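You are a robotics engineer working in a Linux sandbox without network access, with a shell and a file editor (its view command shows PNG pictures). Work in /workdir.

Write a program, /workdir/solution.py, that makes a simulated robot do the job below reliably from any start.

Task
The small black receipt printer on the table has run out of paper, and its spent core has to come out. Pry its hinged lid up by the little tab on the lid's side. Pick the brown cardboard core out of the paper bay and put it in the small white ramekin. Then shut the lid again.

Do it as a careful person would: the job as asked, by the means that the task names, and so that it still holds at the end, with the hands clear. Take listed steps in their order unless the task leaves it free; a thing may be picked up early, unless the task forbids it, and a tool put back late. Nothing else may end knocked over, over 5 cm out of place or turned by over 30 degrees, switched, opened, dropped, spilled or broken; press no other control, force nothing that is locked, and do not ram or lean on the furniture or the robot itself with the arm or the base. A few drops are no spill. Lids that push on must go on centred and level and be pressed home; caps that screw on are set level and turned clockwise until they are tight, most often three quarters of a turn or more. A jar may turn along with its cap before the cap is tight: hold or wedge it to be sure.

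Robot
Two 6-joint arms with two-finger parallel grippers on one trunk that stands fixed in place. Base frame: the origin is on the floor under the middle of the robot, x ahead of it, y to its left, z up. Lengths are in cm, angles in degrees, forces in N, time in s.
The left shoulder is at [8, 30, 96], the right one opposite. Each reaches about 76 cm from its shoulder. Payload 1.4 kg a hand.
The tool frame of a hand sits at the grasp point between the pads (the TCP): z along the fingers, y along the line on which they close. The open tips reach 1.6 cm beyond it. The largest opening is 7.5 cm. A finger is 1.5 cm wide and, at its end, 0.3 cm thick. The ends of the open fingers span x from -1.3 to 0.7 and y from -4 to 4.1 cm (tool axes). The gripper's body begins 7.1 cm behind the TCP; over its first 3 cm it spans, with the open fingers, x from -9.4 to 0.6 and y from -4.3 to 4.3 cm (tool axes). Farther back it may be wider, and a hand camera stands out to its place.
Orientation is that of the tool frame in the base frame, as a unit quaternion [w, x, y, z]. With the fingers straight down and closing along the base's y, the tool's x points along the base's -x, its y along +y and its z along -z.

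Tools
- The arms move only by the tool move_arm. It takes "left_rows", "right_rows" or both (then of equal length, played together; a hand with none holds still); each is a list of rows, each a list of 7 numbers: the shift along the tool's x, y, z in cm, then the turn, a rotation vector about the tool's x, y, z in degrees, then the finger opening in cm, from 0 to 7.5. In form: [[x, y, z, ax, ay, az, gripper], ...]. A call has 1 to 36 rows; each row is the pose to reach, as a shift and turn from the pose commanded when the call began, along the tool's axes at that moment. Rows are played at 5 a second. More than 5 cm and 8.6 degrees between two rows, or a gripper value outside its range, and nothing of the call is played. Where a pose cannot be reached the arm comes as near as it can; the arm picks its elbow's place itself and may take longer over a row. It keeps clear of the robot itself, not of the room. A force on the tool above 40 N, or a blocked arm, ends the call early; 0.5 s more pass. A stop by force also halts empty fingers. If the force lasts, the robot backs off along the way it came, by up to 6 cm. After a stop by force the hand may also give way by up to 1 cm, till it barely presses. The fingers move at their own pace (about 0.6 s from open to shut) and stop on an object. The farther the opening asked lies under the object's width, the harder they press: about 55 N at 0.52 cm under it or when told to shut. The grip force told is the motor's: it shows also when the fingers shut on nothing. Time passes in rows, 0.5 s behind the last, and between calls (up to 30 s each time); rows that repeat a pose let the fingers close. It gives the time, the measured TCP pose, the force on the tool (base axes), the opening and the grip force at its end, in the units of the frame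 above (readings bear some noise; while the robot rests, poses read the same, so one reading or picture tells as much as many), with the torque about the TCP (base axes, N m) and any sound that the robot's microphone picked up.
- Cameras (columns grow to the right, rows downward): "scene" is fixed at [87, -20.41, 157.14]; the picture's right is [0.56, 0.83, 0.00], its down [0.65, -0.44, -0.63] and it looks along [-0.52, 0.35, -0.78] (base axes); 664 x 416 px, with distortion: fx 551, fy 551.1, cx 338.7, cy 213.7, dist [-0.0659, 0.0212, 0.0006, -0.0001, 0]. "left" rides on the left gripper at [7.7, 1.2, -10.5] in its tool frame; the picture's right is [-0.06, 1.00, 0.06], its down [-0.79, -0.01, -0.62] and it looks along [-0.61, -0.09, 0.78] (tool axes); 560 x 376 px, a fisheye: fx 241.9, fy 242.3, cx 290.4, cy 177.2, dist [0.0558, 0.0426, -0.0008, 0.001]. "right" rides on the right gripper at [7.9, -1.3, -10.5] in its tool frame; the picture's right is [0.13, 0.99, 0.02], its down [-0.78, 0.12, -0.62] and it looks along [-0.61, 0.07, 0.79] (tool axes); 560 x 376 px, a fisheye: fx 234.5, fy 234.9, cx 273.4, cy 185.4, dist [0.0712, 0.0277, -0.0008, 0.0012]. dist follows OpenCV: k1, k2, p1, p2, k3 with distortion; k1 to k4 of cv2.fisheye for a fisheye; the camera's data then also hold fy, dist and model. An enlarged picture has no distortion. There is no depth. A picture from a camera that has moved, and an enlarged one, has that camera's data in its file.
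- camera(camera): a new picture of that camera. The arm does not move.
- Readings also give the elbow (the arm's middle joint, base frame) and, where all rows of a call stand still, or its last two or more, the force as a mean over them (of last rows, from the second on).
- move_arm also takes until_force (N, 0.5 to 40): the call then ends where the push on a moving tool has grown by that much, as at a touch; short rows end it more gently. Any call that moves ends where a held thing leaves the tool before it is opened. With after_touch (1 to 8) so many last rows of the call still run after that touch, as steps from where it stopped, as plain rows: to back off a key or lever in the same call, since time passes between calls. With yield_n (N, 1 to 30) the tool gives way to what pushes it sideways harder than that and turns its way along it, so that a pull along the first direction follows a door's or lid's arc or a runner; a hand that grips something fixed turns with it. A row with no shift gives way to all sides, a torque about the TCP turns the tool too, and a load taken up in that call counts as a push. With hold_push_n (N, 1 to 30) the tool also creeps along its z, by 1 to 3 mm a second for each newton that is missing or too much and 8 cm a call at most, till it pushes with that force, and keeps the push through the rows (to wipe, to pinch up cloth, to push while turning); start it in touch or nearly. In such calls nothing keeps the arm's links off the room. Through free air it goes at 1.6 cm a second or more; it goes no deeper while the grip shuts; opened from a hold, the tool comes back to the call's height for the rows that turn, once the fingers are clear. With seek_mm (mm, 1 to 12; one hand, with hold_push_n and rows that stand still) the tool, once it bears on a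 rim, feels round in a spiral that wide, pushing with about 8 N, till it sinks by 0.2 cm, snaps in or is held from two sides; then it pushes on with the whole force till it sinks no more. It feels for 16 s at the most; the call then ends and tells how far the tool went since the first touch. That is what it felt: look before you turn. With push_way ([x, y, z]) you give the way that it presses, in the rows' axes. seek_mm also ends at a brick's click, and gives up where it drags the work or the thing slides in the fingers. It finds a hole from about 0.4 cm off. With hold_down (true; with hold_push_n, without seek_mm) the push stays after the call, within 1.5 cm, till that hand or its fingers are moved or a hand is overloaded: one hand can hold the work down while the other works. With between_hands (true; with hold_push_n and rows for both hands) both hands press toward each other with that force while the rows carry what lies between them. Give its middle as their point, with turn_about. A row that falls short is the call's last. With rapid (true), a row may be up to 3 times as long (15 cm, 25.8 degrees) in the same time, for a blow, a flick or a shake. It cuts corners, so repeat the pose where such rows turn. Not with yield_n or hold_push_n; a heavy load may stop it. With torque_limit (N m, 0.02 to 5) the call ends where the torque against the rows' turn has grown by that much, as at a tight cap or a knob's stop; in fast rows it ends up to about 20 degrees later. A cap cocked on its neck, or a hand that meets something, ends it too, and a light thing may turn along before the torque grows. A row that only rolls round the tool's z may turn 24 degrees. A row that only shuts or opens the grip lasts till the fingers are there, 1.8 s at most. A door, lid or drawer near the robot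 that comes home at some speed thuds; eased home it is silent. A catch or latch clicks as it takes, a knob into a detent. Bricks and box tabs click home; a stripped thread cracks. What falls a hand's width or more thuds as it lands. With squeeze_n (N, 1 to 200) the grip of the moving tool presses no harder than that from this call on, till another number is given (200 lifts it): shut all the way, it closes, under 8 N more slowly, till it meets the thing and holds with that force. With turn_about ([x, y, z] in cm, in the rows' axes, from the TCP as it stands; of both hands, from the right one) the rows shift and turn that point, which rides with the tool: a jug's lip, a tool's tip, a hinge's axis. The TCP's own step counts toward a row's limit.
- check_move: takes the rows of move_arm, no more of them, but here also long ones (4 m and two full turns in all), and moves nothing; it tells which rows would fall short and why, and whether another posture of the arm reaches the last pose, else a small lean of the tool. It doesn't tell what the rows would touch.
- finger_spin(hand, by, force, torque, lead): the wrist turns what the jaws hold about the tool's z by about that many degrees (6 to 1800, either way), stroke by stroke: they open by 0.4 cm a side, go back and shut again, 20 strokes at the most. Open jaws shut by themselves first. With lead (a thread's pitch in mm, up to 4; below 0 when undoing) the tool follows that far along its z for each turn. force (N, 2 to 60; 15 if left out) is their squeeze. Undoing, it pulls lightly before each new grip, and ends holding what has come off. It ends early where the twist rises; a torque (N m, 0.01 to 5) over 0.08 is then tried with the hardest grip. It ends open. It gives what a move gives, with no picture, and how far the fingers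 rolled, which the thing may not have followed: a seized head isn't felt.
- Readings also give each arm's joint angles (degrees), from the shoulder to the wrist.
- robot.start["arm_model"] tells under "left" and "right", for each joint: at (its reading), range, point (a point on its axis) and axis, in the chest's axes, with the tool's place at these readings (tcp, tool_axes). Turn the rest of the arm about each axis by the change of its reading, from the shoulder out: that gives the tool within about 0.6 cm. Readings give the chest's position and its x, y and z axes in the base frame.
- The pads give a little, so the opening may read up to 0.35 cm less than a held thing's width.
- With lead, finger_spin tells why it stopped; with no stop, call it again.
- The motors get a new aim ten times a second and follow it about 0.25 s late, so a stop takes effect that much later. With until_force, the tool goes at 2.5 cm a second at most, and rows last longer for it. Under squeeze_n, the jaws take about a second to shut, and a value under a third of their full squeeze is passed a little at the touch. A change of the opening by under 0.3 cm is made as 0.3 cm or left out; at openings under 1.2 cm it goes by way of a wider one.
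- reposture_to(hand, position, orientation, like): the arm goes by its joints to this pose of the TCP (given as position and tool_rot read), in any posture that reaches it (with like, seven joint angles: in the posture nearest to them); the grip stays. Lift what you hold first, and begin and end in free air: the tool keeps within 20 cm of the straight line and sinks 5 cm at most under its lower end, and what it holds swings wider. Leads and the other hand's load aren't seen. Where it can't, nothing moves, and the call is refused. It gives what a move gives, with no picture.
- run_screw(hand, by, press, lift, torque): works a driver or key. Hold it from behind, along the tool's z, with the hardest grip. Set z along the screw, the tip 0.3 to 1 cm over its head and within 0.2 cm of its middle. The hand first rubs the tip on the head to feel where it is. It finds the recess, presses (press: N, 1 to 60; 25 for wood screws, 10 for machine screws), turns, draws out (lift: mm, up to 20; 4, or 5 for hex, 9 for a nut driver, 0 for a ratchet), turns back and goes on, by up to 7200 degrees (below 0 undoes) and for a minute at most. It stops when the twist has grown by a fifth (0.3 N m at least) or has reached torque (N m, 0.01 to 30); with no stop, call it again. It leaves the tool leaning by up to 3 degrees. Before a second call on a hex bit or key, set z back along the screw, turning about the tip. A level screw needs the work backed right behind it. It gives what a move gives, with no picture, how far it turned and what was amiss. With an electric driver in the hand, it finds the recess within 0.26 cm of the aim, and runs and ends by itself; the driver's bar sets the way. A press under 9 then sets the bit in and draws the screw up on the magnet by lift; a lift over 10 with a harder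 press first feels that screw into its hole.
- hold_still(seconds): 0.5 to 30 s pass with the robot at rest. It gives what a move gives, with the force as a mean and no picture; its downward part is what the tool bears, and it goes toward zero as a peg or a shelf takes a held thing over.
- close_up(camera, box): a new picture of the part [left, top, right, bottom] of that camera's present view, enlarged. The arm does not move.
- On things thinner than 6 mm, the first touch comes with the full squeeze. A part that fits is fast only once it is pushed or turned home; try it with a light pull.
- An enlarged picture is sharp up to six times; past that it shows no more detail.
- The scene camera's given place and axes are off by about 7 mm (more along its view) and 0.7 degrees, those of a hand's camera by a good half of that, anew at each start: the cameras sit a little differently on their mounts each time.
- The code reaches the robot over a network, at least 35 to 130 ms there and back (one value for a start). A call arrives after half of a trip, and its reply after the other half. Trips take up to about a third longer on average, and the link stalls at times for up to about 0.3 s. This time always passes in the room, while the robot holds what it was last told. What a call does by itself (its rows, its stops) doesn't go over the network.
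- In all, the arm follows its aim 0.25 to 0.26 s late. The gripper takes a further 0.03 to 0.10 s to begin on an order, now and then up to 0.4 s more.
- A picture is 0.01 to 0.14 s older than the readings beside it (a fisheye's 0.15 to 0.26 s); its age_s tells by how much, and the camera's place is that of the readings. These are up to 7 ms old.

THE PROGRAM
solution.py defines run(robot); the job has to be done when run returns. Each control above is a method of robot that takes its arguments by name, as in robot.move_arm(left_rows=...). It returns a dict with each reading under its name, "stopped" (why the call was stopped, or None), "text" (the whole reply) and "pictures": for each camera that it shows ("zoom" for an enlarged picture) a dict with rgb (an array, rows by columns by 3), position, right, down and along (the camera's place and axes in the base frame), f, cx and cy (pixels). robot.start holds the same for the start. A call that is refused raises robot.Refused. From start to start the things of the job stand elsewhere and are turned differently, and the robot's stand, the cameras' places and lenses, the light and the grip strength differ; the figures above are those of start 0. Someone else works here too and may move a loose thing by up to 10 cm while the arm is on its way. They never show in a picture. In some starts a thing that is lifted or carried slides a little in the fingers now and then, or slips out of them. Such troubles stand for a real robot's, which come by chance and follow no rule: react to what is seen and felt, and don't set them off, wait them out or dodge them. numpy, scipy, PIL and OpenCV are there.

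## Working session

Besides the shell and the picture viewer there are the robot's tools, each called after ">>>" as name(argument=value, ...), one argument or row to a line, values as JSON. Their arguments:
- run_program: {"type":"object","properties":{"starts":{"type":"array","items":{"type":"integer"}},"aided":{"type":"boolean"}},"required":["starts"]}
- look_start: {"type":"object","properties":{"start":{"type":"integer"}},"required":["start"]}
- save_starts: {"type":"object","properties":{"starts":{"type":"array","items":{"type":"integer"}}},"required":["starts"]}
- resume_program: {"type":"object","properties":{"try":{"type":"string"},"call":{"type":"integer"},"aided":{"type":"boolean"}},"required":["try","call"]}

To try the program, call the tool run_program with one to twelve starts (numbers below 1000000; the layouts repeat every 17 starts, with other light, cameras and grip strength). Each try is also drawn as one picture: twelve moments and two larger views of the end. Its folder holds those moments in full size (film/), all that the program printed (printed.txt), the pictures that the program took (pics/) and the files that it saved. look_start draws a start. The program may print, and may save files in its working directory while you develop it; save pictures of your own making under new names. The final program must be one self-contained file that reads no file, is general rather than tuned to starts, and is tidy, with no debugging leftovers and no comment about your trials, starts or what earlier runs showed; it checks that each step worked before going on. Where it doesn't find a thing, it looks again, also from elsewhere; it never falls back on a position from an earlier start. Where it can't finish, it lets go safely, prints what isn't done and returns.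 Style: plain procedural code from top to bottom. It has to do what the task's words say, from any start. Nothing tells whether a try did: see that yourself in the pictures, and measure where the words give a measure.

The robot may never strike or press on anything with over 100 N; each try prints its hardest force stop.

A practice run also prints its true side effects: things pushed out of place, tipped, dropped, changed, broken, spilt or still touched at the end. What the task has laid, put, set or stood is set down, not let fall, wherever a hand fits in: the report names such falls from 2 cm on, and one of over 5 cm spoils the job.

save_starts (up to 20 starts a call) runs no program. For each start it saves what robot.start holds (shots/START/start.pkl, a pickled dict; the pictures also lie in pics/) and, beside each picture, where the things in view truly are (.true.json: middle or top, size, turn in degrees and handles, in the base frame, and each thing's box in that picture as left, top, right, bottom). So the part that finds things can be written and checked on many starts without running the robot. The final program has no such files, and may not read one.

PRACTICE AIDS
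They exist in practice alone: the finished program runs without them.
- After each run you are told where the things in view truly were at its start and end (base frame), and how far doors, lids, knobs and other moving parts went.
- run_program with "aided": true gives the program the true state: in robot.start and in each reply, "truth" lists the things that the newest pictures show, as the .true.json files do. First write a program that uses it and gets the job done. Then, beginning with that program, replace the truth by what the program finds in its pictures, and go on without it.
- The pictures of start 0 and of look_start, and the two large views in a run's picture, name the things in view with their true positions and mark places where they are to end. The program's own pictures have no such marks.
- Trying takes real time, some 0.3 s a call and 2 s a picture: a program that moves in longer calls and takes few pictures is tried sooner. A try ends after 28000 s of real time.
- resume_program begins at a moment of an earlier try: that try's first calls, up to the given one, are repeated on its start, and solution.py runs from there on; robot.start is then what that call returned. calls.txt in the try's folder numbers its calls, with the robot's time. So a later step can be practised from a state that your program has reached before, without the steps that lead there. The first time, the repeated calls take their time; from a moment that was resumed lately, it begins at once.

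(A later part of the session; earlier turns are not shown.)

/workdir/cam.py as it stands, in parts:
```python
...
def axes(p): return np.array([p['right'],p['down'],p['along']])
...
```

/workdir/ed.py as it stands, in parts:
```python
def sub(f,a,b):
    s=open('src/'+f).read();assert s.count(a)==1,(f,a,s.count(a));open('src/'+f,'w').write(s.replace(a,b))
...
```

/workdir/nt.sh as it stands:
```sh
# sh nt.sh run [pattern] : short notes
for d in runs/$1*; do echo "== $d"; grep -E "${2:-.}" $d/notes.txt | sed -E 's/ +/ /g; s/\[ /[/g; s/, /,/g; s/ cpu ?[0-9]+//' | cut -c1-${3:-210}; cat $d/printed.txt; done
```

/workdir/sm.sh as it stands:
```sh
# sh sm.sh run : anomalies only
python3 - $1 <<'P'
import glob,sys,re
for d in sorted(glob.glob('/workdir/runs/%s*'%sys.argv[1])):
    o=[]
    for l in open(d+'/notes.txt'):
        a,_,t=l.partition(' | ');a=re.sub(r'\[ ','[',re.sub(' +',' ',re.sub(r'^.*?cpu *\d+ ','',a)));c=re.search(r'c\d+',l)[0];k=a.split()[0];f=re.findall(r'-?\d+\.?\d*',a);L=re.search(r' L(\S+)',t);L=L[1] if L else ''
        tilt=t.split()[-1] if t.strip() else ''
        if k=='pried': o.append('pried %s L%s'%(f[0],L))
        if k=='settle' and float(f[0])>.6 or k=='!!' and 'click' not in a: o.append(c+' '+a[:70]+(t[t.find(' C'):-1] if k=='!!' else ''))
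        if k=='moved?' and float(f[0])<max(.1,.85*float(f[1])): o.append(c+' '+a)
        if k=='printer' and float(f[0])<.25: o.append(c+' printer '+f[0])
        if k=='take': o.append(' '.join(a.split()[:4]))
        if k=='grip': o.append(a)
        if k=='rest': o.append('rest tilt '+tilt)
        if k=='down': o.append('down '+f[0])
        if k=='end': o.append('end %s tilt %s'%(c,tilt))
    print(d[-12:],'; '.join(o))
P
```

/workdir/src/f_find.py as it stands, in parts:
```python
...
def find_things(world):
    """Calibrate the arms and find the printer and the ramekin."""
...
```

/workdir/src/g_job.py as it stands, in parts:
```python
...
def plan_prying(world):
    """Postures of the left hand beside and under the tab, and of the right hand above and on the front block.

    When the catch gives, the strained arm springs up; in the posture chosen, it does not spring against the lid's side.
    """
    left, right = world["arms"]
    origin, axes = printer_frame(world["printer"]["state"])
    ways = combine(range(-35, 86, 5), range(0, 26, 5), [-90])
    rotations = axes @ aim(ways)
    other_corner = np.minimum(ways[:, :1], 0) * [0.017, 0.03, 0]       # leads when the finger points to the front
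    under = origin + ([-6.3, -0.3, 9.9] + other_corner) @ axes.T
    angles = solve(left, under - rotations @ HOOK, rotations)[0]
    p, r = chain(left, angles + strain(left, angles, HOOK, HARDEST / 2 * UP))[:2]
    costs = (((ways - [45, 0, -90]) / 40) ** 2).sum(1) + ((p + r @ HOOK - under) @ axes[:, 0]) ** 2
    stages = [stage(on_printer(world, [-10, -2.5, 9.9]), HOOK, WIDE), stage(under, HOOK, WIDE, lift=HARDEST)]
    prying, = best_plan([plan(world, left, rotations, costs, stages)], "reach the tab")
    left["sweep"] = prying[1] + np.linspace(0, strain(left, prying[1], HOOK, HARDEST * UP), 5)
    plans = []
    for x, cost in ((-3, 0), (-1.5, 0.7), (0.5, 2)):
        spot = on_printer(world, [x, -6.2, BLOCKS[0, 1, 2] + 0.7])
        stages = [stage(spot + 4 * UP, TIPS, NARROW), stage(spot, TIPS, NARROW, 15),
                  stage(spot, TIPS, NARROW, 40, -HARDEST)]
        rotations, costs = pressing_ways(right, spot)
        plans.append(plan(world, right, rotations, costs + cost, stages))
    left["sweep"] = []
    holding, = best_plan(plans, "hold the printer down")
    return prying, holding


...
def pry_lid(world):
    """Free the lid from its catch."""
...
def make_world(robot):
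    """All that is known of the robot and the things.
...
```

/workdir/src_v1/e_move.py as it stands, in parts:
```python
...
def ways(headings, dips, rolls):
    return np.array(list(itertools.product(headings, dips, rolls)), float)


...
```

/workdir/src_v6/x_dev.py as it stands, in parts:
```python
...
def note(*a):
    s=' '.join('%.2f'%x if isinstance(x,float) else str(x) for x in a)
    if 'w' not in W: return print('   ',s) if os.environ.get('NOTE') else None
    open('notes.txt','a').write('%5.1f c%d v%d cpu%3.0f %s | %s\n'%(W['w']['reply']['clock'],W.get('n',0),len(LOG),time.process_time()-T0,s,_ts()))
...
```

>>> run_program(
  starts=[510,544,555,561,572,546,548,550,556,557,558,560],
  aided=true,
)

```text
start 510: the program ran to its end; ended at 248 s after 121 calls; force stops 0; side effects: none; picture: runs/027_start510/film.png
truly, at the start (base frame, cm): receipt printer lid middle [63.5, 0.2, 85.7], turned to -0.0 degrees (shut 0.0, open 95.0); ramekin middle [42.4, 5.0, 76.9], turned 175.0 degrees; napkin middle [25.1, 12.1, 74.7], its own corners [[23.4, 23.4, 74.7], [14.9, 16.6, 74.7], [27.1, 1.1, 74.7], [35.5, 7.9, 74.7]], 100% lying open; receipt printer feed button middle [54.0, -7.7, 81.6], slid to -0.0 (shut 0.0, open 0.2); receipt printer middle [61.1, -1.8, 80.6], turned -50.0 degrees; napkin middle [67.3, 42.7, 74.7], its own corners [[65.5, 54.0, 74.7], [57.1, 47.2, 74.7], [69.3, 31.7, 74.7], [77.7, 38.5, 74.7]], 100% lying open; fork middle [68.4, 44.0, 74.9], turned -138.0 degrees; table lantern middle [77.4, 18.4, 81.3], turned -140.0 degrees; receipt printer cord middle [73.4, -3.2, 76.4]
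truly, at the end (base frame, cm): receipt printer lid middle [62.4, 0.4, 85.6], turned to -0.0 degrees (shut 0.0, open 95.0); spent roll core middle [42.1, 5.1, 79.2], turned -74.0 degrees; ramekin middle [42.4, 5.0, 76.9], turned 175.0 degrees; napkin middle [25.1, 12.1, 74.7], its own corners [[23.4, 23.4, 74.7], [14.9, 16.6, 74.7], [27.1, 1.1, 74.7], [35.5, 7.9, 74.7]], 100% lying open; receipt printer feed button middle [53.5, -8.3, 81.6], slid to -0.0 (shut 0.0, open 0.2)
truly, parts that move: receipt printer lid turns from 0 (shut) to 95 (open) degrees: -0 at the start, -0 to 90.7 on the way, -0 at the end; receipt printer feed button slides from 0 (shut) to 2 (open) mm: -0 at the start, -0 to -0 on the way, -0 at the end
Done: the core is in the ramekin and the lid is shut.

start 544: the program ran to its end; ended at 265 s after 132 calls; force stops 0; side effects: none; picture: runs/027_start544/film.png
truly, at the start (base frame, cm): receipt printer lid middle [63.5, 0.2, 85.7], turned to -0.0 degrees (shut 0.0, open 95.0); spent roll core middle [63.4, 0.1, 79.7], turned -140.0 degrees; ramekin middle [42.4, 5.0, 76.9], turned 175.0 degrees; napkin middle [25.1, 12.1, 74.7], its own corners [[23.4, 23.4, 74.7], [14.9, 16.6, 74.7], [27.1, 1.1, 74.7], [35.5, 7.9, 74.7]], 100% lying open; receipt printer feed button middle [54.0, -7.7, 81.6], slid to -0.0 (shut 0.0, open 0.2); napkin middle [67.3, 42.7, 74.7], its own corners [[65.5, 54.0, 74.7], [57.1, 47.2, 74.7], [69.3, 31.7, 74.7], [77.7, 38.5, 74.7]], 100% lying open; receipt printer middle [61.1, -1.8, 80.6], turned -50.0 degrees; fork middle [68.4, 44.0, 74.9], turned -138.0 degrees; table lantern middle [77.4, 18.4, 81.3], turned -140.0 degrees
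truly, at the end (base frame, cm): receipt printer lid middle [63.1, 0.2, 85.6], turned to -0.0 degrees (shut 0.0, open 95.0); spent roll core middle [42.4, 4.9, 79.2], turned -76.0 degrees; ramekin middle [42.4, 5.0, 76.9], turned 175.0 degrees; napkin middle [25.1, 12.1, 74.7], its own corners [[23.4, 23.4, 74.7], [14.9, 16.6, 74.7], [27.1, 1.1, 74.7], [35.5, 7.9, 74.7]], 100% lying open; receipt printer feed button middle [53.8, -8.0, 81.6], slid to -0.0 (shut 0.0, open 0.2)
truly, parts that move: receipt printer lid turns from 0 (shut) to 95 (open) degrees: -0 at the start, -0 to 91.2 on the way, -0 at the end; receipt printer feed button slides from 0 (shut) to 2 (open) mm: -0 at the start, -0 to -0 on the way, -0 at the end
Done: the core is in the ramekin and the lid is shut.

start 555: the program ran to its end; ended at 285 s after 128 calls; force stops 0; side effects: none; picture: runs/027_start555/film.png
truly, at the start (base frame, cm): receipt printer lid middle [64.1, 1.3, 86.5], turned to -0.0 degrees (shut 0.0, open 95.0); ramekin middle [48.2, 8.0, 77.5], turned -53.0 degrees; napkin middle [25.5, 11.9, 75.6], its own corners [[23.3, 23.2, 75.6], [15.1, 16.2, 75.6], [27.7, 1.0, 75.6], [36.0, 8.1, 75.6]], 100% lying open; receipt printer feed button middle [54.9, -7.0, 82.5], slid to -0.0 (shut 0.0, open 0.2); napkin middle [66.7, 43.8, 75.6], its own corners [[64.5, 55.1, 75.6], [56.3, 48.1, 75.6], [68.9, 32.9, 75.6], [77.2, 40.0, 75.6]], 100% lying open; receipt printer middle [61.8, -0.8, 81.4], turned -49.0 degrees; fork middle [67.7, 45.2, 75.8], turned -136.0 degrees; table lantern middle [77.5, 19.9, 82.2], turned -138.0 degrees
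truly, at the end (base frame, cm): receipt printer lid middle [63.8, 1.3, 86.5], turned to -0.0 degrees (shut 0.0, open 95.0); spent roll core middle [47.9, 7.7, 79.6], turned -139.0 degrees; ramekin middle [48.2, 8.0, 77.5], turned -53.0 degrees; napkin middle [25.5, 11.9, 75.6], its own corners [[23.3, 23.2, 75.6], [15.1, 16.2, 75.6], [27.7, 1.0, 75.6], [36.0, 8.1, 75.6]], 100% lying open; receipt printer feed button middle [54.7, -7.2, 82.5], slid to -0.0 (shut 0.0, open 0.2); receipt printer middle [61.5, -0.9, 81.4], turned -47.0 degrees
truly, parts that move: receipt printer lid turns from 0 (shut) to 95 (open) degrees: -0 at the start, -0 to 91.3 on the way, -0 at the end; receipt printer feed button slides from 0 (shut) to 2 (open) mm: -0 at the start, -0 to -0 on the way, -0 at the end
Done: the core is in the ramekin and the lid is shut.

start 561: the program ran to its end; ended at 242 s after 121 calls; force stops 0; side effects: none; picture: runs/027_start561/film.png
truly, at the start (base frame, cm): receipt printer lid middle [63.5, 0.2, 85.7], turned to -0.0 degrees (shut 0.0, open 95.0); spent roll core middle [63.4, 0.1, 79.7], turned -140.0 degrees; ramekin middle [42.4, 5.0, 76.9], turned 175.0 degrees; napkin middle [25.1, 12.1, 74.7], its own corners [[23.4, 23.4, 74.7], [14.9, 16.6, 74.7], [27.1, 1.1, 74.7], [35.5, 7.9, 74.7]], 100% lying open; receipt printer feed button middle [54.0, -7.7, 81.6], slid to -0.0 (shut 0.0, open 0.2); napkin middle [67.3, 42.7, 74.7], its own corners [[65.5, 54.0, 74.7], [57.1, 47.2, 74.7], [69.3, 31.7, 74.7], [77.7, 38.5, 74.7]], 100% lying open; receipt printer middle [61.1, -1.8, 80.6], turned -50.0 degrees; fork middle [68.4, 44.0, 74.9], turned -138.0 degrees; table lantern middle [77.4, 18.4, 81.3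], turned -140.0 degrees; receipt printer cord middle [73.4, -3.2, 76.4]
truly, at the end (base frame, cm): receipt printer lid middle [62.6, 0.5, 85.6], turned to -0.0 degrees (shut 0.0, open 95.0); spent roll core middle [42.4, 5.0, 79.2], turned -72.0 degrees; ramekin middle [42.4, 5.0, 76.9], turned 175.0 degrees; napkin middle [25.1, 12.1, 74.7], its own corners [[23.4, 23.4, 74.7], [14.9, 16.6, 74.7], [27.1, 1.1, 74.7], [35.5, 7.9, 74.7]], 100% lying open; receipt printer feed button middle [53.6, -8.1, 81.6], slid to -0.0 (shut 0.0, open 0.2)
truly, parts that move: receipt printer lid turns from 0 (shut) to 95 (open) degrees: -0 at the start, -0 to 90.2 on the way, -0 at the end; receipt printer feed button slides from 0 (shut) to 2 (open) mm: -0 at the start, -0 to -0 on the way, -0 at the end
Done: the core is in the ramekin and the lid is shut.

start 572: the program ran to its end; ended at 280 s after 130 calls; force stops 0; side effects: none; picture: runs/027_start572/film.png
truly, at the start (base frame, cm): receipt printer lid middle [64.1, 1.3, 86.5], turned to -0.0 degrees (shut 0.0, open 95.0); ramekin middle [48.2, 8.0, 77.5], turned -53.0 degrees; napkin middle [25.5, 11.9, 75.6], its own corners [[23.3, 23.2, 75.6], [15.1, 16.2, 75.6], [27.7, 1.0, 75.6], [36.0, 8.1, 75.6]], 100% lying open; receipt printer feed button middle [54.9, -7.0, 82.5], slid to -0.0 (shut 0.0, open 0.2); napkin middle [66.7, 43.8, 75.6], its own corners [[64.5, 55.1, 75.6], [56.3, 48.1, 75.6], [68.9, 32.9, 75.6], [77.2, 40.0, 75.6]], 100% lying open; receipt printer middle [61.8, -0.8, 81.4], turned -49.0 degrees; fork middle [67.7, 45.2, 75.8], turned -136.0 degrees; table lantern middle [77.5, 19.9, 82.2], turned -138.0 degrees
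truly, at the end (base frame, cm): receipt printer lid middle [62.9, 0.8, 86.5], turned to -0.0 degrees (shut 0.0, open 95.0); spent roll core middle [48.0, 7.2, 79.6], turned -116.0 degrees; ramekin middle [48.2, 8.0, 77.5], turned -53.0 degrees; napkin middle [25.5, 11.9, 75.6], its own corners [[23.3, 23.2, 75.6], [15.1, 16.2, 75.6], [27.7, 1.0, 75.6], [36.0, 8.1, 75.6]], 100% lying open; receipt printer feed button middle [53.9, -7.7, 82.5], slid to -0.0 (shut 0.0, open 0.2); receipt printer middle [60.6, -1.4, 81.4], turned -47.0 degrees
truly, parts that move: receipt printer lid turns from 0 (shut) to 95 (open) degrees: -0 at the start, -0 to 91.9 on the way, -0 at the end; receipt printer feed button slides from 0 (shut) to 2 (open) mm: -0 at the start, -0 to -0 on the way, -0 at the end
Done: the core is in the ramekin and the lid is shut.

start 546: the program ran to its end; ended at 259 s after 120 calls; force stops 0; side effects: none; picture: runs/027_start546/film.png
truly, at the start (base frame, cm): receipt printer lid middle [61.2, -15.8, 86.2], turned to -0.0 degrees (shut 0.0, open 95.0); spent roll core middle [61.0, -15.8, 79.9], turned 177.0 degrees; ramekin middle [53.6, 7.2, 77.1], turned 140.0 degrees; napkin middle [41.0, 18.9, 75.2], its own corners [[47.3, 28.4, 75.2], [36.5, 29.2, 75.2], [35.0, 9.5, 75.2], [45.8, 8.8, 75.2]], 100% lying open; receipt printer feed button middle [48.8, -15.2, 82.1], slid to -0.0 (shut 0.0, open 0.2); receipt printer middle [58.0, -15.7, 81.1], turned -93.0 degrees; receipt printer cord middle [66.1, -25.0, 76.9]; receipt printer plug middle [68.3, -31.1, 77.4], turned 175.0 degrees; fork middle [70.3, -30.2, 75.4], turned -3.0 degrees; napkin middle [71.5, -29.9, 75.2], its own corners [[65.2, -39.5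, 75.2], [76.0, -40.2, 75.2], [77.5, -20.6, 75.2], [66.7, -19.8, 75.2]], 100% lying open
truly, at the end (base frame, cm): receipt printer lid middle [61.2, -15.8, 86.2], turned to -0.0 degrees (shut 0.0, open 95.0); spent roll core middle [53.7, 6.8, 79.3], turned -145.0 degrees; ramekin middle [53.6, 7.2, 77.1], turned 140.0 degrees; receipt printer feed button middle [48.8, -15.2, 82.1], slid to -0.0 (shut 0.0, open 0.2); napkin middle [41.0, 18.9, 75.2], its own corners [[47.3, 28.4, 75.2], [36.5, 29.2, 75.2], [35.0, 9.5, 75.2], [45.8, 8.8, 75.2]], 100% lying open; receipt printer middle [58.0, -15.7, 81.1], turned -93.0 degrees; receipt printer cord middle [66.2, -25.1, 76.9]; receipt printer plug middle [68.3, -31.1, 77.4], turned 175.0 degrees
truly, parts that move: receipt printer lid turns from 0 (shut) to 95 (open) degrees: -0 at the start, -0 to 93.5 on the way, -0 at the end; receipt printer feed button slides from 0 (shut) to 2 (open) mm: -0 at the start, -0 to -0 on the way, -0 at the end
Done: the core is in the ramekin and the lid is shut.

start 548: the program ran to its end; ended at 246 s after 121 calls; force stops 0; side effects: none; picture: runs/027_start548/film.png
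truly, at the start (base frame, cm): receipt printer lid middle [63.5, -12.3, 85.1], turned to -0.0 degrees (shut 0.0, open 95.0); spent roll core middle [63.3, -12.4, 79.0], turned -178.0 degrees; ramekin middle [49.2, -0.7, 76.1], turned 41.0 degrees; napkin middle [40.6, 20.6, 74.1], its own corners [[46.2, 30.6, 74.1], [35.3, 30.5, 74.1], [35.4, 10.7, 74.1], [46.2, 10.9, 74.1]], 100% lying open; receipt printer feed button middle [51.1, -12.8, 81.0], slid to -0.0 (shut 0.0, open 0.2); receipt printer middle [60.3, -12.5, 80.0], turned -88.0 degrees; receipt printer cord middle [69.2, -21.2, 75.8]; receipt printer plug middle [71.8, -27.0, 76.3], turned 180.0 degrees; fork middle [73.8, -26.0, 74.4], turned 2.0 degrees; napkin middle [75.0, -25.6, 74.1], its own corners [[69.4, -35.7, 74.1], [80.2, -35.5, 74.1], [80.2, -15.8, 74.1], [69.4, -15.9, 74.1]], 100% lying open
truly, at the end (base frame, cm): receipt printer lid middle [63.5, -12.4, 85.1], turned to -0.0 degrees (shut 0.0, open 95.0); spent roll core middle [48.9, -1.0, 78.4], turned -162.0 degrees; ramekin middle [49.2, -0.7, 76.1], turned 41.0 degrees; napkin middle [40.6, 20.6, 74.1], its own corners [[46.2, 30.6, 74.1], [35.3, 30.5, 74.1], [35.4, 10.7, 74.1], [46.2, 10.9, 74.1]], 100% lying open; receipt printer feed button middle [51.1, -12.8, 81.0], slid to -0.0 (shut 0.0, open 0.2); receipt printer middle [60.3, -12.5, 80.0], turned -88.0 degrees
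truly, parts that move: receipt printer lid turns from 0 (shut) to 95 (open) degrees: -0 at the start, -0 to 94.4 on the way, -0 at the end; receipt printer feed button slides from 0 (shut) to 2 (open) mm: -0 at the start, -0 to -0 on the way, -0 at the end
Done: the core is in the ramekin and the lid is shut.

start 550: the program ran to its end; ended at 258 s after 121 calls; force stops 0; side effects: none; picture: runs/027_start550/film.png
truly, at the start (base frame, cm): receipt printer lid middle [60.4, -13.1, 86.2], turned to -0.0 degrees (shut 0.0, open 95.0); spent roll core middle [60.2, -13.1, 80.4], turned 176.0 degrees; ramekin middle [57.5, -0.4, 77.2], turned -11.0 degrees; napkin middle [40.9, 21.9, 75.2], its own corners [[47.4, 31.4, 75.2], [36.6, 32.3, 75.2], [34.7, 12.7, 75.2], [45.5, 11.7, 75.2]], 100% lying open; receipt printer feed button middle [48.0, -12.3, 82.1], slid to -0.0 (shut 0.0, open 0.2); receipt printer middle [57.2, -12.9, 81.1], turned -94.0 degrees; receipt printer cord middle [65.2, -22.5, 76.9]; receipt printer plug middle [67.2, -28.6, 77.4], turned 174.0 degrees; fork middle [69.2, -27.8, 75.4], turned -4.0 degrees; napkin middle [70.4, -27.5, 75.2], its own corners [[63.9, -36.9, 75.2], [74.7, -37.9, 75.2], [76.6, -18.2, 75.2], [65.8, -17.3, 75.2]], 100% lying open
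truly, at the end (base frame, cm): receipt printer lid middle [60.4, -13.1, 86.2], turned to -0.0 degrees (shut 0.0, open 95.0); spent roll core middle [57.4, -0.8, 79.8], turned -165.0 degrees; ramekin middle [57.5, -0.4, 77.2], turned -11.0 degrees; napkin middle [40.9, 21.9, 75.2], its own corners [[47.4, 31.4, 75.2], [36.6, 32.3, 75.2], [34.7, 12.7, 75.2], [45.5, 11.7, 75.2]], 100% lying open; receipt printer feed button middle [48.0, -12.3, 82.1], slid to -0.0 (shut 0.0, open 0.2); receipt printer middle [57.2, -12.9, 81.1], turned -94.0 degrees; receipt printer plug middle [67.2, -28.6, 77.4], turned 174.0 degrees; receipt printer cord middle [65.2, -22.5, 76.9]
truly, parts that move: receipt printer lid turns from 0 (shut) to 95 (open) degrees: -0 at the start, -0 to 92.8 on the way, -0 at the end; receipt printer feed button slides from 0 (shut) to 2 (open) mm: -0 at the start, -0 to -0 on the way, -0 at the end
Done: the core is in the ramekin and the lid is shut.

start 556: the program ran to its end; ended at 250 s after 120 calls; force stops 0; side effects: none; picture: runs/027_start556/film.png
truly, at the start (base frame, cm): receipt printer lid middle [59.9, -11.9, 87.0], turned to -0.0 degrees (shut 0.0, open 95.0); spent roll core middle [59.8, -11.9, 80.8], turned 175.0 degrees; ramekin middle [56.7, 4.9, 78.0], turned -65.0 degrees; napkin middle [40.8, 23.4, 76.0], its own corners [[47.5, 32.7, 76.0], [36.7, 33.8, 76.0], [34.5, 14.2, 76.0], [45.3, 13.1, 76.0]], 100% lying open; receipt printer feed button middle [47.6, -10.9, 83.0], slid to -0.0 (shut 0.0, open 0.2); receipt printer middle [56.8, -11.7, 81.9], turned -95.0 degrees; receipt printer cord middle [64.6, -21.3, 77.7]; receipt printer plug middle [66.6, -27.4, 78.2], turned 173.0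 degrees; fork middle [68.6, -26.6, 76.3], turned -5.0 degrees; napkin middle [69.9, -26.4, 76.0], its own corners [[63.2, -35.7, 76.0], [74.0, -36.8, 76.0], [76.1, -17.2, 76.0], [65.4, -16.1, 76.0]], 100% lying open
truly, at the end (base frame, cm): receipt printer lid middle [59.9, -11.9, 87.0], turned to -0.0 degrees (shut 0.0, open 95.0); spent roll core middle [56.9, 4.7, 80.3], turned -149.0 degrees; ramekin middle [56.7, 4.9, 78.0], turned -65.0 degrees; napkin middle [40.8, 23.4, 76.0], its own corners [[47.5, 32.7, 76.0], [36.7, 33.8, 76.0], [34.5, 14.2, 76.0], [45.3, 13.1, 76.0]], 100% lying open; receipt printer feed button middle [47.5, -10.9, 83.0], slid to -0.0 (shut 0.0, open 0.2); receipt printer middle [56.8, -11.7, 81.9], turned -95.0 degrees; receipt printer plug middle [66.6, -27.4, 78.2], turned 173.0 degrees; receipt printer cord middle [64.7, -21.3, 77.8]
truly, parts that move: receipt printer lid turns from 0 (shut) to 95 (open) degrees: -0 at the start, -0 to 93.5 on the way, -0 at the end; receipt printer feed button slides from 0 (shut) to 2 (open) mm: -0 at the start, -0 to -0 on the way, -0 at the end
Done: the core is in the ramekin and the lid is shut.

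start 557: the program ran to its end; ended at 241 s after 118 calls; force stops 0; side effects: none; picture: runs/027_start557/film.png
truly, at the start (base frame, cm): receipt printer lid middle [59.0, -8.6, 86.8], turned to -0.0 degrees (shut 0.0, open 95.0); spent roll core middle [58.8, -8.6, 80.9], turned 174.0 degrees; ramekin middle [45.9, 11.1, 78.0], turned -135.0 degrees; napkin middle [40.7, 27.1, 75.8], its own corners [[47.5, 36.3, 75.8], [36.8, 37.6, 75.8], [34.2, 18.0, 75.8], [44.9, 16.7, 75.8]], 100% lying open; receipt printer feed button middle [46.6, -7.4, 82.7], slid to -0.0 (shut 0.0, open 0.2); receipt printer middle [55.8, -8.3, 81.7], turned -96.0 degrees; receipt printer plug middle [65.3, -24.3, 78.0], turned 172.0 degrees; receipt printer cord middle [63.5, -18.1, 77.5]; fork middle [67.4, -23.5, 76.0], turned -6.0 degrees; napkin middle [68.6, -23.3, 75.8], its own corners [[61.7, -32.5, 75.8], [72.5, -33.8, 75.8], [75.1, -14.2, 75.8], [64.3, -12.9, 75.8]], 100% lying open
truly, at the end (base frame, cm): receipt printer lid middle [58.9, -8.6, 86.8], turned to -0.0 degrees (shut 0.0, open 95.0); spent roll core middle [45.7, 10.6, 80.4], turned -135.0 degrees; ramekin middle [45.9, 11.1, 78.0], turned -135.0 degrees; napkin middle [40.7, 27.1, 75.8], its own corners [[47.5, 36.3, 75.8], [36.8, 37.6, 75.8], [34.2, 18.0, 75.8], [44.9, 16.7, 75.8]], 100% lying open; receipt printer feed button middle [46.6, -7.4, 82.7], slid to -0.0 (shut 0.0, open 0.2); receipt printer middle [55.8, -8.3, 81.7], turned -96.0 degrees; receipt printer plug middle [65.3, -24.3, 78.0], turned 172.0 degrees; receipt printer cord middle [63.5, -18.1, 77.5]
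truly, parts that move: receipt printer lid turns from 0 (shut) to 95 (open) degrees: -0 at the start, -0 to 94 on the way, -0 at the end; receipt printer feed button slides from 0 (shut) to 2 (open) mm: -0 at the start, -0 to -0 on the way, -0 at the end
Done: the core is in the ramekin and the lid is shut.

start 558: the program ran to its end; ended at 244 s after 115 calls; force stops 0; side effects: none; picture: runs/027_start558/film.png
truly, at the start (base frame, cm): receipt printer lid middle [60.1, -5.7, 86.2], turned to -0.0 degrees (shut 0.0, open 95.0); spent roll core middle [60.0, -5.7, 80.2], turned -179.0 degrees; ramekin middle [51.4, 10.2, 77.3], turned 145.0 degrees; napkin middle [37.5, 27.4, 75.3], its own corners [[43.1, 37.4, 75.3], [32.3, 37.3, 75.3], [32.2, 17.6, 75.3], [43.0, 17.6, 75.3]], 100% lying open; receipt printer feed button middle [47.7, -6.0, 82.2], slid to -0.0 (shut 0.0, open 0.2); receipt printer middle [57.0, -5.8, 81.1], turned -89.0 degrees; receipt printer plug middle [68.4, -20.5, 77.4], turned 179.0 degrees; receipt printer cord middle [65.8, -14.6, 77.0]; fork middle [70.3, -19.5, 75.5], turned 1.0 degrees; napkin middle [71.5, -19.1, 75.3], its own corners [[65.9, -29.1, 75.3], [76.7, -29.0, 75.3], [76.8, -9.3, 75.3], [66.0, -9.3, 75.2]], 100% lying open
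truly, at the end (base frame, cm): receipt printer lid middle [60.1, -5.7, 86.2], turned to -0.0 degrees (shut 0.0, open 95.0); spent roll core middle [51.5, 9.7, 79.6], turned -143.0 degrees; ramekin middle [51.4, 10.2, 77.3], turned 145.0 degrees; napkin middle [37.5, 27.4, 75.3], its own corners [[43.1, 37.4, 75.3], [32.3, 37.3, 75.3], [32.2, 17.6, 75.3], [43.0, 17.6, 75.3]], 100% lying open; receipt printer feed button middle [47.7, -6.0, 82.2], slid to -0.0 (shut 0.0, open 0.2); receipt printer middle [57.0, -5.8, 81.1], turned -89.0 degrees
truly, parts that move: receipt printer lid turns from 0 (shut) to 95 (open) degrees: -0 at the start, -0 to 94.9 on the way, -0 at the end; receipt printer feed button slides from 0 (shut) to 2 (open) mm: -0 at the start, -0 to -0 on the way, -0 at the end
Done: the core is in the ramekin and the lid is shut.

start 560: the program ran to its end; ended at 236 s after 116 calls; force stops 0; side effects: none; picture: runs/027_start560/film.png
truly, at the start (base frame, cm): receipt printer lid middle [57.5, -9.1, 85.1], turned to -0.0 degrees (shut 0.0, open 95.0); ramekin middle [49.6, 5.6, 76.0], turned 60.0 degrees; napkin middle [35.2, 24.2, 74.1], its own corners [[41.0, 34.2, 74.1], [30.2, 34.2, 74.1], [29.8, 14.5, 74.1], [40.7, 14.4, 74.1]], 100% lying open; receipt printer feed button middle [45.1, -9.3, 81.0], slid to -0.0 (shut 0.0, open 0.2); receipt printer middle [54.4, -9.2, 80.0], turned -89.0 degrees; receipt printer plug middle [65.6, -23.9, 76.3], turned 179.0 degrees; receipt printer cord middle [63.1, -18.0, 75.8]; fork middle [67.6, -23.0, 74.3], turned 1.0 degrees; napkin middle [68.8, -22.6, 74.1], its own corners [[63.0, -32.5, 74.1], [73.8, -32.6, 74.1], [74.2, -12.8, 74.1], [63.4, -12.8,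 74.1]], 100% lying open
truly, at the end (base frame, cm): receipt printer lid middle [57.5, -9.1, 85.1], turned to -0.0 degrees (shut 0.0, open 95.0); spent roll core middle [49.2, 5.2, 78.1], turned -155.0 degrees; ramekin middle [49.6, 5.6, 76.0], turned 60.0 degrees; napkin middle [35.2, 24.2, 74.1], its own corners [[41.0, 34.2, 74.1], [30.2, 34.2, 74.1], [29.8, 14.5, 74.1], [40.7, 14.4, 74.1]], 100% lying open; receipt printer feed button middle [45.1, -9.3, 81.0], slid to -0.0 (shut 0.0, open 0.2); receipt printer middle [54.4, -9.2, 80.0], turned -89.0 degrees; receipt printer plug middle [65.6, -23.9, 76.3], turned 179.0 degrees; receipt printer cord middle [63.1, -18.0, 75.8]
truly, parts that move: receipt printer lid turns from 0 (shut) to 95 (open) degrees: -0 at the start, -0 to 92.7 on the way, -0 at the end; receipt printer feed button slides from 0 (shut) to 2 (open) mm: -0 at the start, -0 to -0 on the way, -0 at the end
Done: the core is in the ramekin and the lid is shut.
```

```bash
cd /workdir && sh sm.sh 027; for n in 510 572; do sh nt.sh 027_start$n 'pry|pried|!!|printer|settle left|down' 120 | sed 's/R\[.*//'; done
```

```text
027_start510 pried 20 L60.2; take left 40 2.80; grip 1.95 9.10; rest tilt 1; c106 printer 0.17; down 4; down 20.00; end c121 tilt 0
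027_start544 pried 20 L60.4; c67 moved? 0.32 0.41 [-2.5 -2. 0. ]; c78 moved? 0.32 0.42 [-2.5 -2. 0. ]; take left 40 2.80; grip 1.96 9.40; rest tilt 0; c117 printer 0.11; down 4; down 20.00; end c132 tilt 0
027_start546 pried 18 L50.2; take right 35 2.30; grip 2.04 7.60; rest tilt 2; down 4; down 20.00; end c120 tilt 0
027_start548 pried 20 L51.8; take right 35 2.80; grip 2.00 10.90; rest tilt 1; down 4; down 20.00; end c121 tilt 0
027_start550 c51 !! stopped in row 2 (left hand): the arm was blocked (hand on somethin C[60.2, -13.1, 80.4] 0; pried 14 L41.6; take right 35 2.80; grip 2.11 7.60; rest tilt 2; down 4; down 16.00; end c121 tilt 0
027_start555 pried 14 L35.7; c63 moved? 0.33 0.41 [-2. -2. 0.]; take right 42.50 1.80; c95 settle right 0.62 [0.42 0.16 0.43]; grip 2.21 6.70; rest tilt 2; c115 moved? 0.26 0.31 [-3. -2.5 0. ]; down 4; down 16.00; end c128 tilt 0
027_start556 pried 16 L43.4; take right 35 2.80; grip 2.13 11.00; rest tilt 0; down 4; down 18.00; end c120 tilt 0
027_start557 pried 18 L50.0; take right 28 2.80; grip 2.08 6.80; rest tilt 2; c103 printer 0.20; down 4; down 20.00; end c118 tilt 0
027_start558 pried 12 L43.2; take right 35 2.80; grip 2.28 10.90; rest tilt 2; down 4; down 14.00; end c115 tilt 0
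027_start560 pried 12 L38.2; take right 28 2.80; grip 2.00 10.90; rest tilt 2; down 4; down 14.00; end c116 tilt 0
027_start561 pried 20 L38.0; take left 40 2.80; grip 1.96 8.40; rest tilt 1; c106 printer 0.22; down 4; down 20.00; end c121 tilt 0
027_start572 pried 16 L54.5; c64 moved? 0.30 0.42 [-2.5 -2. 0. ]; c74 moved? 0.31 0.41 [-3. -3. 0.]; take right 42.50 1.80; grip 2.21 5.00; rest tilt 2; c117 moved? 0.27 0.32 [-1.5 -1.5 0. ]; down 4; down 18.00; end c130 tilt 0
== runs/027_start510
 41.8 c34 v16 printer 0.40 [61.03 -1.81 74.49 -50.25 0.81] | P[61.1,-1.8,80.6] -50.0 L-0.0 
 70.3 c39 v18 settle left 0.15 [0.02 0.14 0.06] | P[61.1,-1.8,80.6] -50.0 L-0.0 
 77.6 c44 v18 pry 2 [-6.67 -0.76 10.91] | P[61.1,-1.8,80.6] -50.0 L0.0 
 78.4 c45 v18 pry 4 [-6.68 -0.8 11.04] | P[61.1,-1.8,80.6] -50.0 L0.0 
 79.4 c46 v18 pry 6 [-6.68 -0.82 11.08] | P[61.1,-1.8,80.6] -50.0 L0.1 
 80.2 c47 v18 pry 8 [-6.68 -0.84 11.18] | P[61.0,-1.8,80.6] -50.0 L0.1 
 81.1 c48 v18 pry 10 [-6.68 -0.84 11.21] | P[61.0,-1.8,80.6] -50.0 L0.1 
 81.9 c49 v18 pry 12 [-6.66 -0.83 11.33] | P[61.0,-1.8,80.6] -50.0 L0.1 
 82.7 c50 v18 pry 14 [-6.66 -0.83 11.33] | P[61.0,-1.8,80.6] -50.0 L0.1 
 83.6 c51 v18 pry 16 [-6.64 -0.85 11.44] | P[61.0,-1.8,80.6] -50.0 L0.1 
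 84.4 c52 v18 pry 18 [-6.64 -0.86 11.49] | P[61.0,-1.9,80.6] -50.0 L0.2 
 85.2 c53 v18 pry 20 [-6.18 1.87 18.53] | P[60.8,-2.4,81.1] -51.0 L60.2 
 85.2 c53 v18 pried 20 26 8.25 0.49 | P[60.8,-2.4,81.1] -51.0 L60.2 
111.4 c64 v20 printer 0.37 [60.18 -1.83 74.69 -45.57 56.68] | P[60.2,-1.9,80.5] -46.0 L57.4 
120.9 c68 v21 settle left 0.16 [-0.05 0.12 0.1 ] | P[60.2,-1.9,80.5] -46.0 L57.4 
143.2 c77 v23 printer 0.39 [60.25 -1.85 74.69 -45.63 90.65] | P[60.2,-1.9,80.5] -46.0 L90.7 
162.8 c83 v25 printer 0.40 [60.37 -1.79 74.67 -45.81 90.62] | P[60.2,-1.9,80.5] -46.0 L90.7 
169.9 c85 v25 settle left 0.27 [-0.15 0.22 -0.01] | P[60.2,-1.9,80.5] -46.0 L90.7 
173.6 c88 v26 settle left 0.37 [0.08 0.18 0.32] | P[60.2,-1.9,80.5] -46.0 L90.7 
186.0 c92 v26 settle left 0.31 [-0.28 -0.07 -0.1 ] | P[60.2,-1.9,80.5] -46.0 L90.7 
189.3 c96 v28 settle left 0.24 [-0.23 -0.03 -0.07] | P[60.2,-1.9,80.5] -46.0 L90.7 
210.3 c106 v30 printer 0.17 [60.28 -1.49 74.67 -46.49 90.62] | P[60.2,-1.9,80.5] -46.0 L90.7 
225.0 c111 v31 down 4 [-2.24 1.22 12.09] | P[60.2,-1.9,80.5] -46.0 L2.1 
227.4 c112 v31 !! None ['heard: click'] | P[60.2,-1.9,80.5] -46.0 L-0.0 
227.4 c112 v31 down 20.00 [-2.74 1.43 10.85] | P[60.2,-1.9,80.5] -46.0 L-0.0 
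247.5 c121 v33 printer 0.39 [60.23 -1.68 74.68 -45.2 0.71] | P[60.2,-1.9,80.5] -46.0 L-0.0 
Done: the core is in the ramekin and the lid is shut.
== runs/027_start572
 39.6 c34 v16 printer 0.40 [61.64 -0.77 75.32 -48.4 1.05] | P[61.8,-0.8,81.4] -49.0 L-0.0 
 67.7 c39 v18 settle left 0.21 [0.01 0.18 0.11] | P[61.8,-0.8,81.4] -49.0 L-0.0 
 75.0 c44 v18 pry 2 [-6.58 -0.54 10.74] | P[61.8,-0.8,81.4] -48.0 L0.0 
 76.0 c45 v18 pry 4 [-6.54 -0.52 10.84] | P[61.8,-0.8,81.4] -48.0 L0.0 
 76.8 c46 v18 pry 6 [-6.54 -0.53 10.81] | P[61.8,-0.8,81.4] -48.0 L0.1 
 77.5 c47 v18 pry 8 [-6.52 -0.54 10.88] | P[61.8,-0.8,81.5] -48.0 L0.1 
 78.3 c48 v18 pry 10 [-6.57 -0.47 10.95] | P[61.8,-0.8,81.5] -48.0 L0.1 
 79.0 c49 v18 pry 12 [-6.53 -0.44 11.02] | P[61.8,-0.8,81.5] -48.0 L0.1 
 79.8 c50 v18 pry 14 [-6.47 -0.54 11.09] | P[61.8,-0.8,81.5] -48.0 L0.2 
 80.7 c51 v18 pry 16 [-6.02 2.1 17.8 ] | P[61.6,-1.3,81.9] -50.0 L54.5 
 80.7 c51 v18 pried 16 26 7.54 0.13 | P[61.6,-1.3,81.9] -50.0 L54.5 
107.4 c62 v20 printer 0.40 [61.25 -0.69 75.5 -45.1 55.1 ] | P[61.1,-0.9,81.4] -45.0 L54.9 
133.1 c71 v23 printer 0.39 [61.23 -0.76 75.5 -45.13 55.43] | P[61.1,-0.9,81.4] -45.0 L54.9 
142.5 c75 v24 settle left 0.21 [-0.05 0.16 0.12] | P[61.1,-0.9,81.4] -45.0 L54.9 
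165.1 c83 v26 printer 0.42 [61.2 -0.8 75.5 -45.06 91.54] | P[61.1,-0.9,81.4] -46.0 L91.9 
184.3 c89 v28 printer 0.43 [61.34 -0.71 75.49 -45.4 91.83] | P[61.1,-0.9,81.4] -46.0 L91.9 
242.5 c115 v33 printer 0.41 [60.82 -1.07 75.49 -46.88 92.66] | P[60.6,-1.4,81.4] -47.0 L91.9 
256.4 c120 v34 down 4 [-2.17 1.13 12.22] | P[60.6,-1.4,81.4] -47.0 L2.1 
258.9 c121 v34 !! None ['heard: click'] | P[60.6,-1.4,81.4] -47.0 L-0.0 
258.9 c121 v34 down 18.00 [-2.43 1.34 11.23] | P[60.6,-1.4,81.4] -47.0 L-0.0 
280.4 c130 v36 printer 0.35 [60.69 -1.19 75.49 -46.78 0.51] | P[60.6,-1.4,81.4] -47.0 L-0.0 
Done: the core is in the ramekin and the lid is shut.
```

```bash
cd /workdir && for d in runs/027*; do grep -E ' pry |pried|printer' $d/notes.txt | grep -B2 -A1 pried | grep -v pried | sed -E 's/ +/ /g; s/\[ /[/g; s/, /,/g; s/.* cpu ?[0-9]+//; s/R\[.*//; s/printer.*\|//' | tr '\n' ' '; echo; done; python3 - <<'E'
from ed import *
sub('g_job.py','''    other_corner = np.minimum(ways[:, :1], 0) * [0.017, 0.03, 0]       # leads when the finger points to the front
    under = origin + ([-6.3, -0.3, 9.9] + other_corner) @ axes.T
''','''    under = origin + [(np.interp(heading, [-35, 0], [-6.9, -6.3]), np.interp(heading, [-35, 35], [-2.2, -0.3]), 9.9)
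                      for heading in ways[:, 0]] @ axes.T
''')
E
cat > src/x_pry.py <<'E'


def _run(robot):
    w=make_world(robot);find_things(w)
    _sa=step_aside
    def sa(*a):
        r=_sa(*a);note('aside');return r
    globals()['step_aside']=sa
    pry_lid(w);note('after')
E
sh mk.sh src/x_dev.py src/x_pry.py
```

```text
 pry 18 [-6.64 -0.86 11.49] | P[61.0,-1.9,80.6] -50.0 L0.2   pry 20 [-6.18 1.87 18.53] | P[60.8,-2.4,81.1] -51.0 L60.2    P[60.2,-1.9,80.5] -46.0 L57.4  
 pry 18 [-6.91 -0.88 11.66] | P[61.0,-1.8,80.6] -50.0 L0.1   pry 20 [-6.37 1.33 18.9 ] | P[60.6,-2.3,81.3] -51.0 L60.4    P[60.8,-1.9,80.5] -49.0 L60.0  
 pry 16 [-6.39 -0.14 11.74] | P[58.0,-15.7,81.1] -93.0 L0.2   pry 18 [-5.96 0.72 25.89] | P[58.0,-15.7,81.0] -93.0 L50.2    P[58.0,-15.7,81.1] -93.0 L50.1  
 pry 18 [-6.26 -0.19 11.78] | P[60.3,-12.5,80.0] -88.0 L0.1   pry 20 [-6. 0.88 28.36] | P[60.4,-12.5,80.0] -88.0 L51.8    P[60.4,-12.5,80.0] -88.0 L51.7  
 pry 12 [-6.28 -0.44 11.24] | P[57.2,-12.9,81.1] -94.0 L0.1   pry 14 [-6.23 -0.03 13.42] | P[57.2,-12.9,81.1] -94.0 L41.7    P[57.2,-12.9,81.1] -94.0 L41.5  
 pry 12 [-6.64 -0.75 10.86] | P[61.8,-0.8,81.5] -48.0 L0.2   pry 14 [-6.18 0.67 15.43] | P[61.8,-0.9,81.5] -49.0 L35.7    P[61.6,-0.9,81.4] -47.0 L46.5  
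 pry 14 [-6.15 -0.15 11.25] | P[56.8,-11.7,81.9] -95.0 L0.1   pry 16 [-6.07 0.8 17.88] | P[56.8,-11.7,81.9] -95.0 L43.4    P[56.8,-11.7,81.9] -95.0 L47.1  
 pry 16 [-6.38 -0.2 11.55] | P[55.8,-8.3,81.7] -96.0 L0.2   pry 18 [-5.87 1.25 22.31] | P[55.8,-8.3,81.7] -96.0 L50.0    P[55.8,-8.3,81.7] -96.0 L49.9  
 pry 10 [-6.29 -0.4 11.21] | P[57.0,-5.8,81.1] -89.0 L0.2   pry 12 [-6.06 1.07 17.26] | P[57.0,-5.8,81.1] -89.0 L43.2    P[57.0,-5.8,81.1] -89.0 L43.7  
 pry 10 [-6.29 -0.45 11.17] | P[54.4,-9.2,80.0] -89.0 L0.1   pry 12 [-6.14 1.06 16.16] | P[54.4,-9.2,80.0] -89.0 L38.2    P[54.4,-9.2,80.0] -89.0 L41.1  
 pry 18 [-6.64 -0.84 11.67] | P[61.0,-1.9,80.7] -50.0 L0.2   pry 20 [-6.44 0.37 16.45] | P[60.9,-2.0,80.8] -50.0 L38.0    P[60.3,-1.7,80.5] -46.0 L53.2  
 pry 14 [-6.47 -0.54 11.09] | P[61.8,-0.8,81.5] -48.0 L0.2   pry 16 [-6.02 2.1 17.8 ] | P[61.6,-1.3,81.9] -50.0 L54.5    P[61.1,-0.9,81.4] -45.0 L54.9  
```

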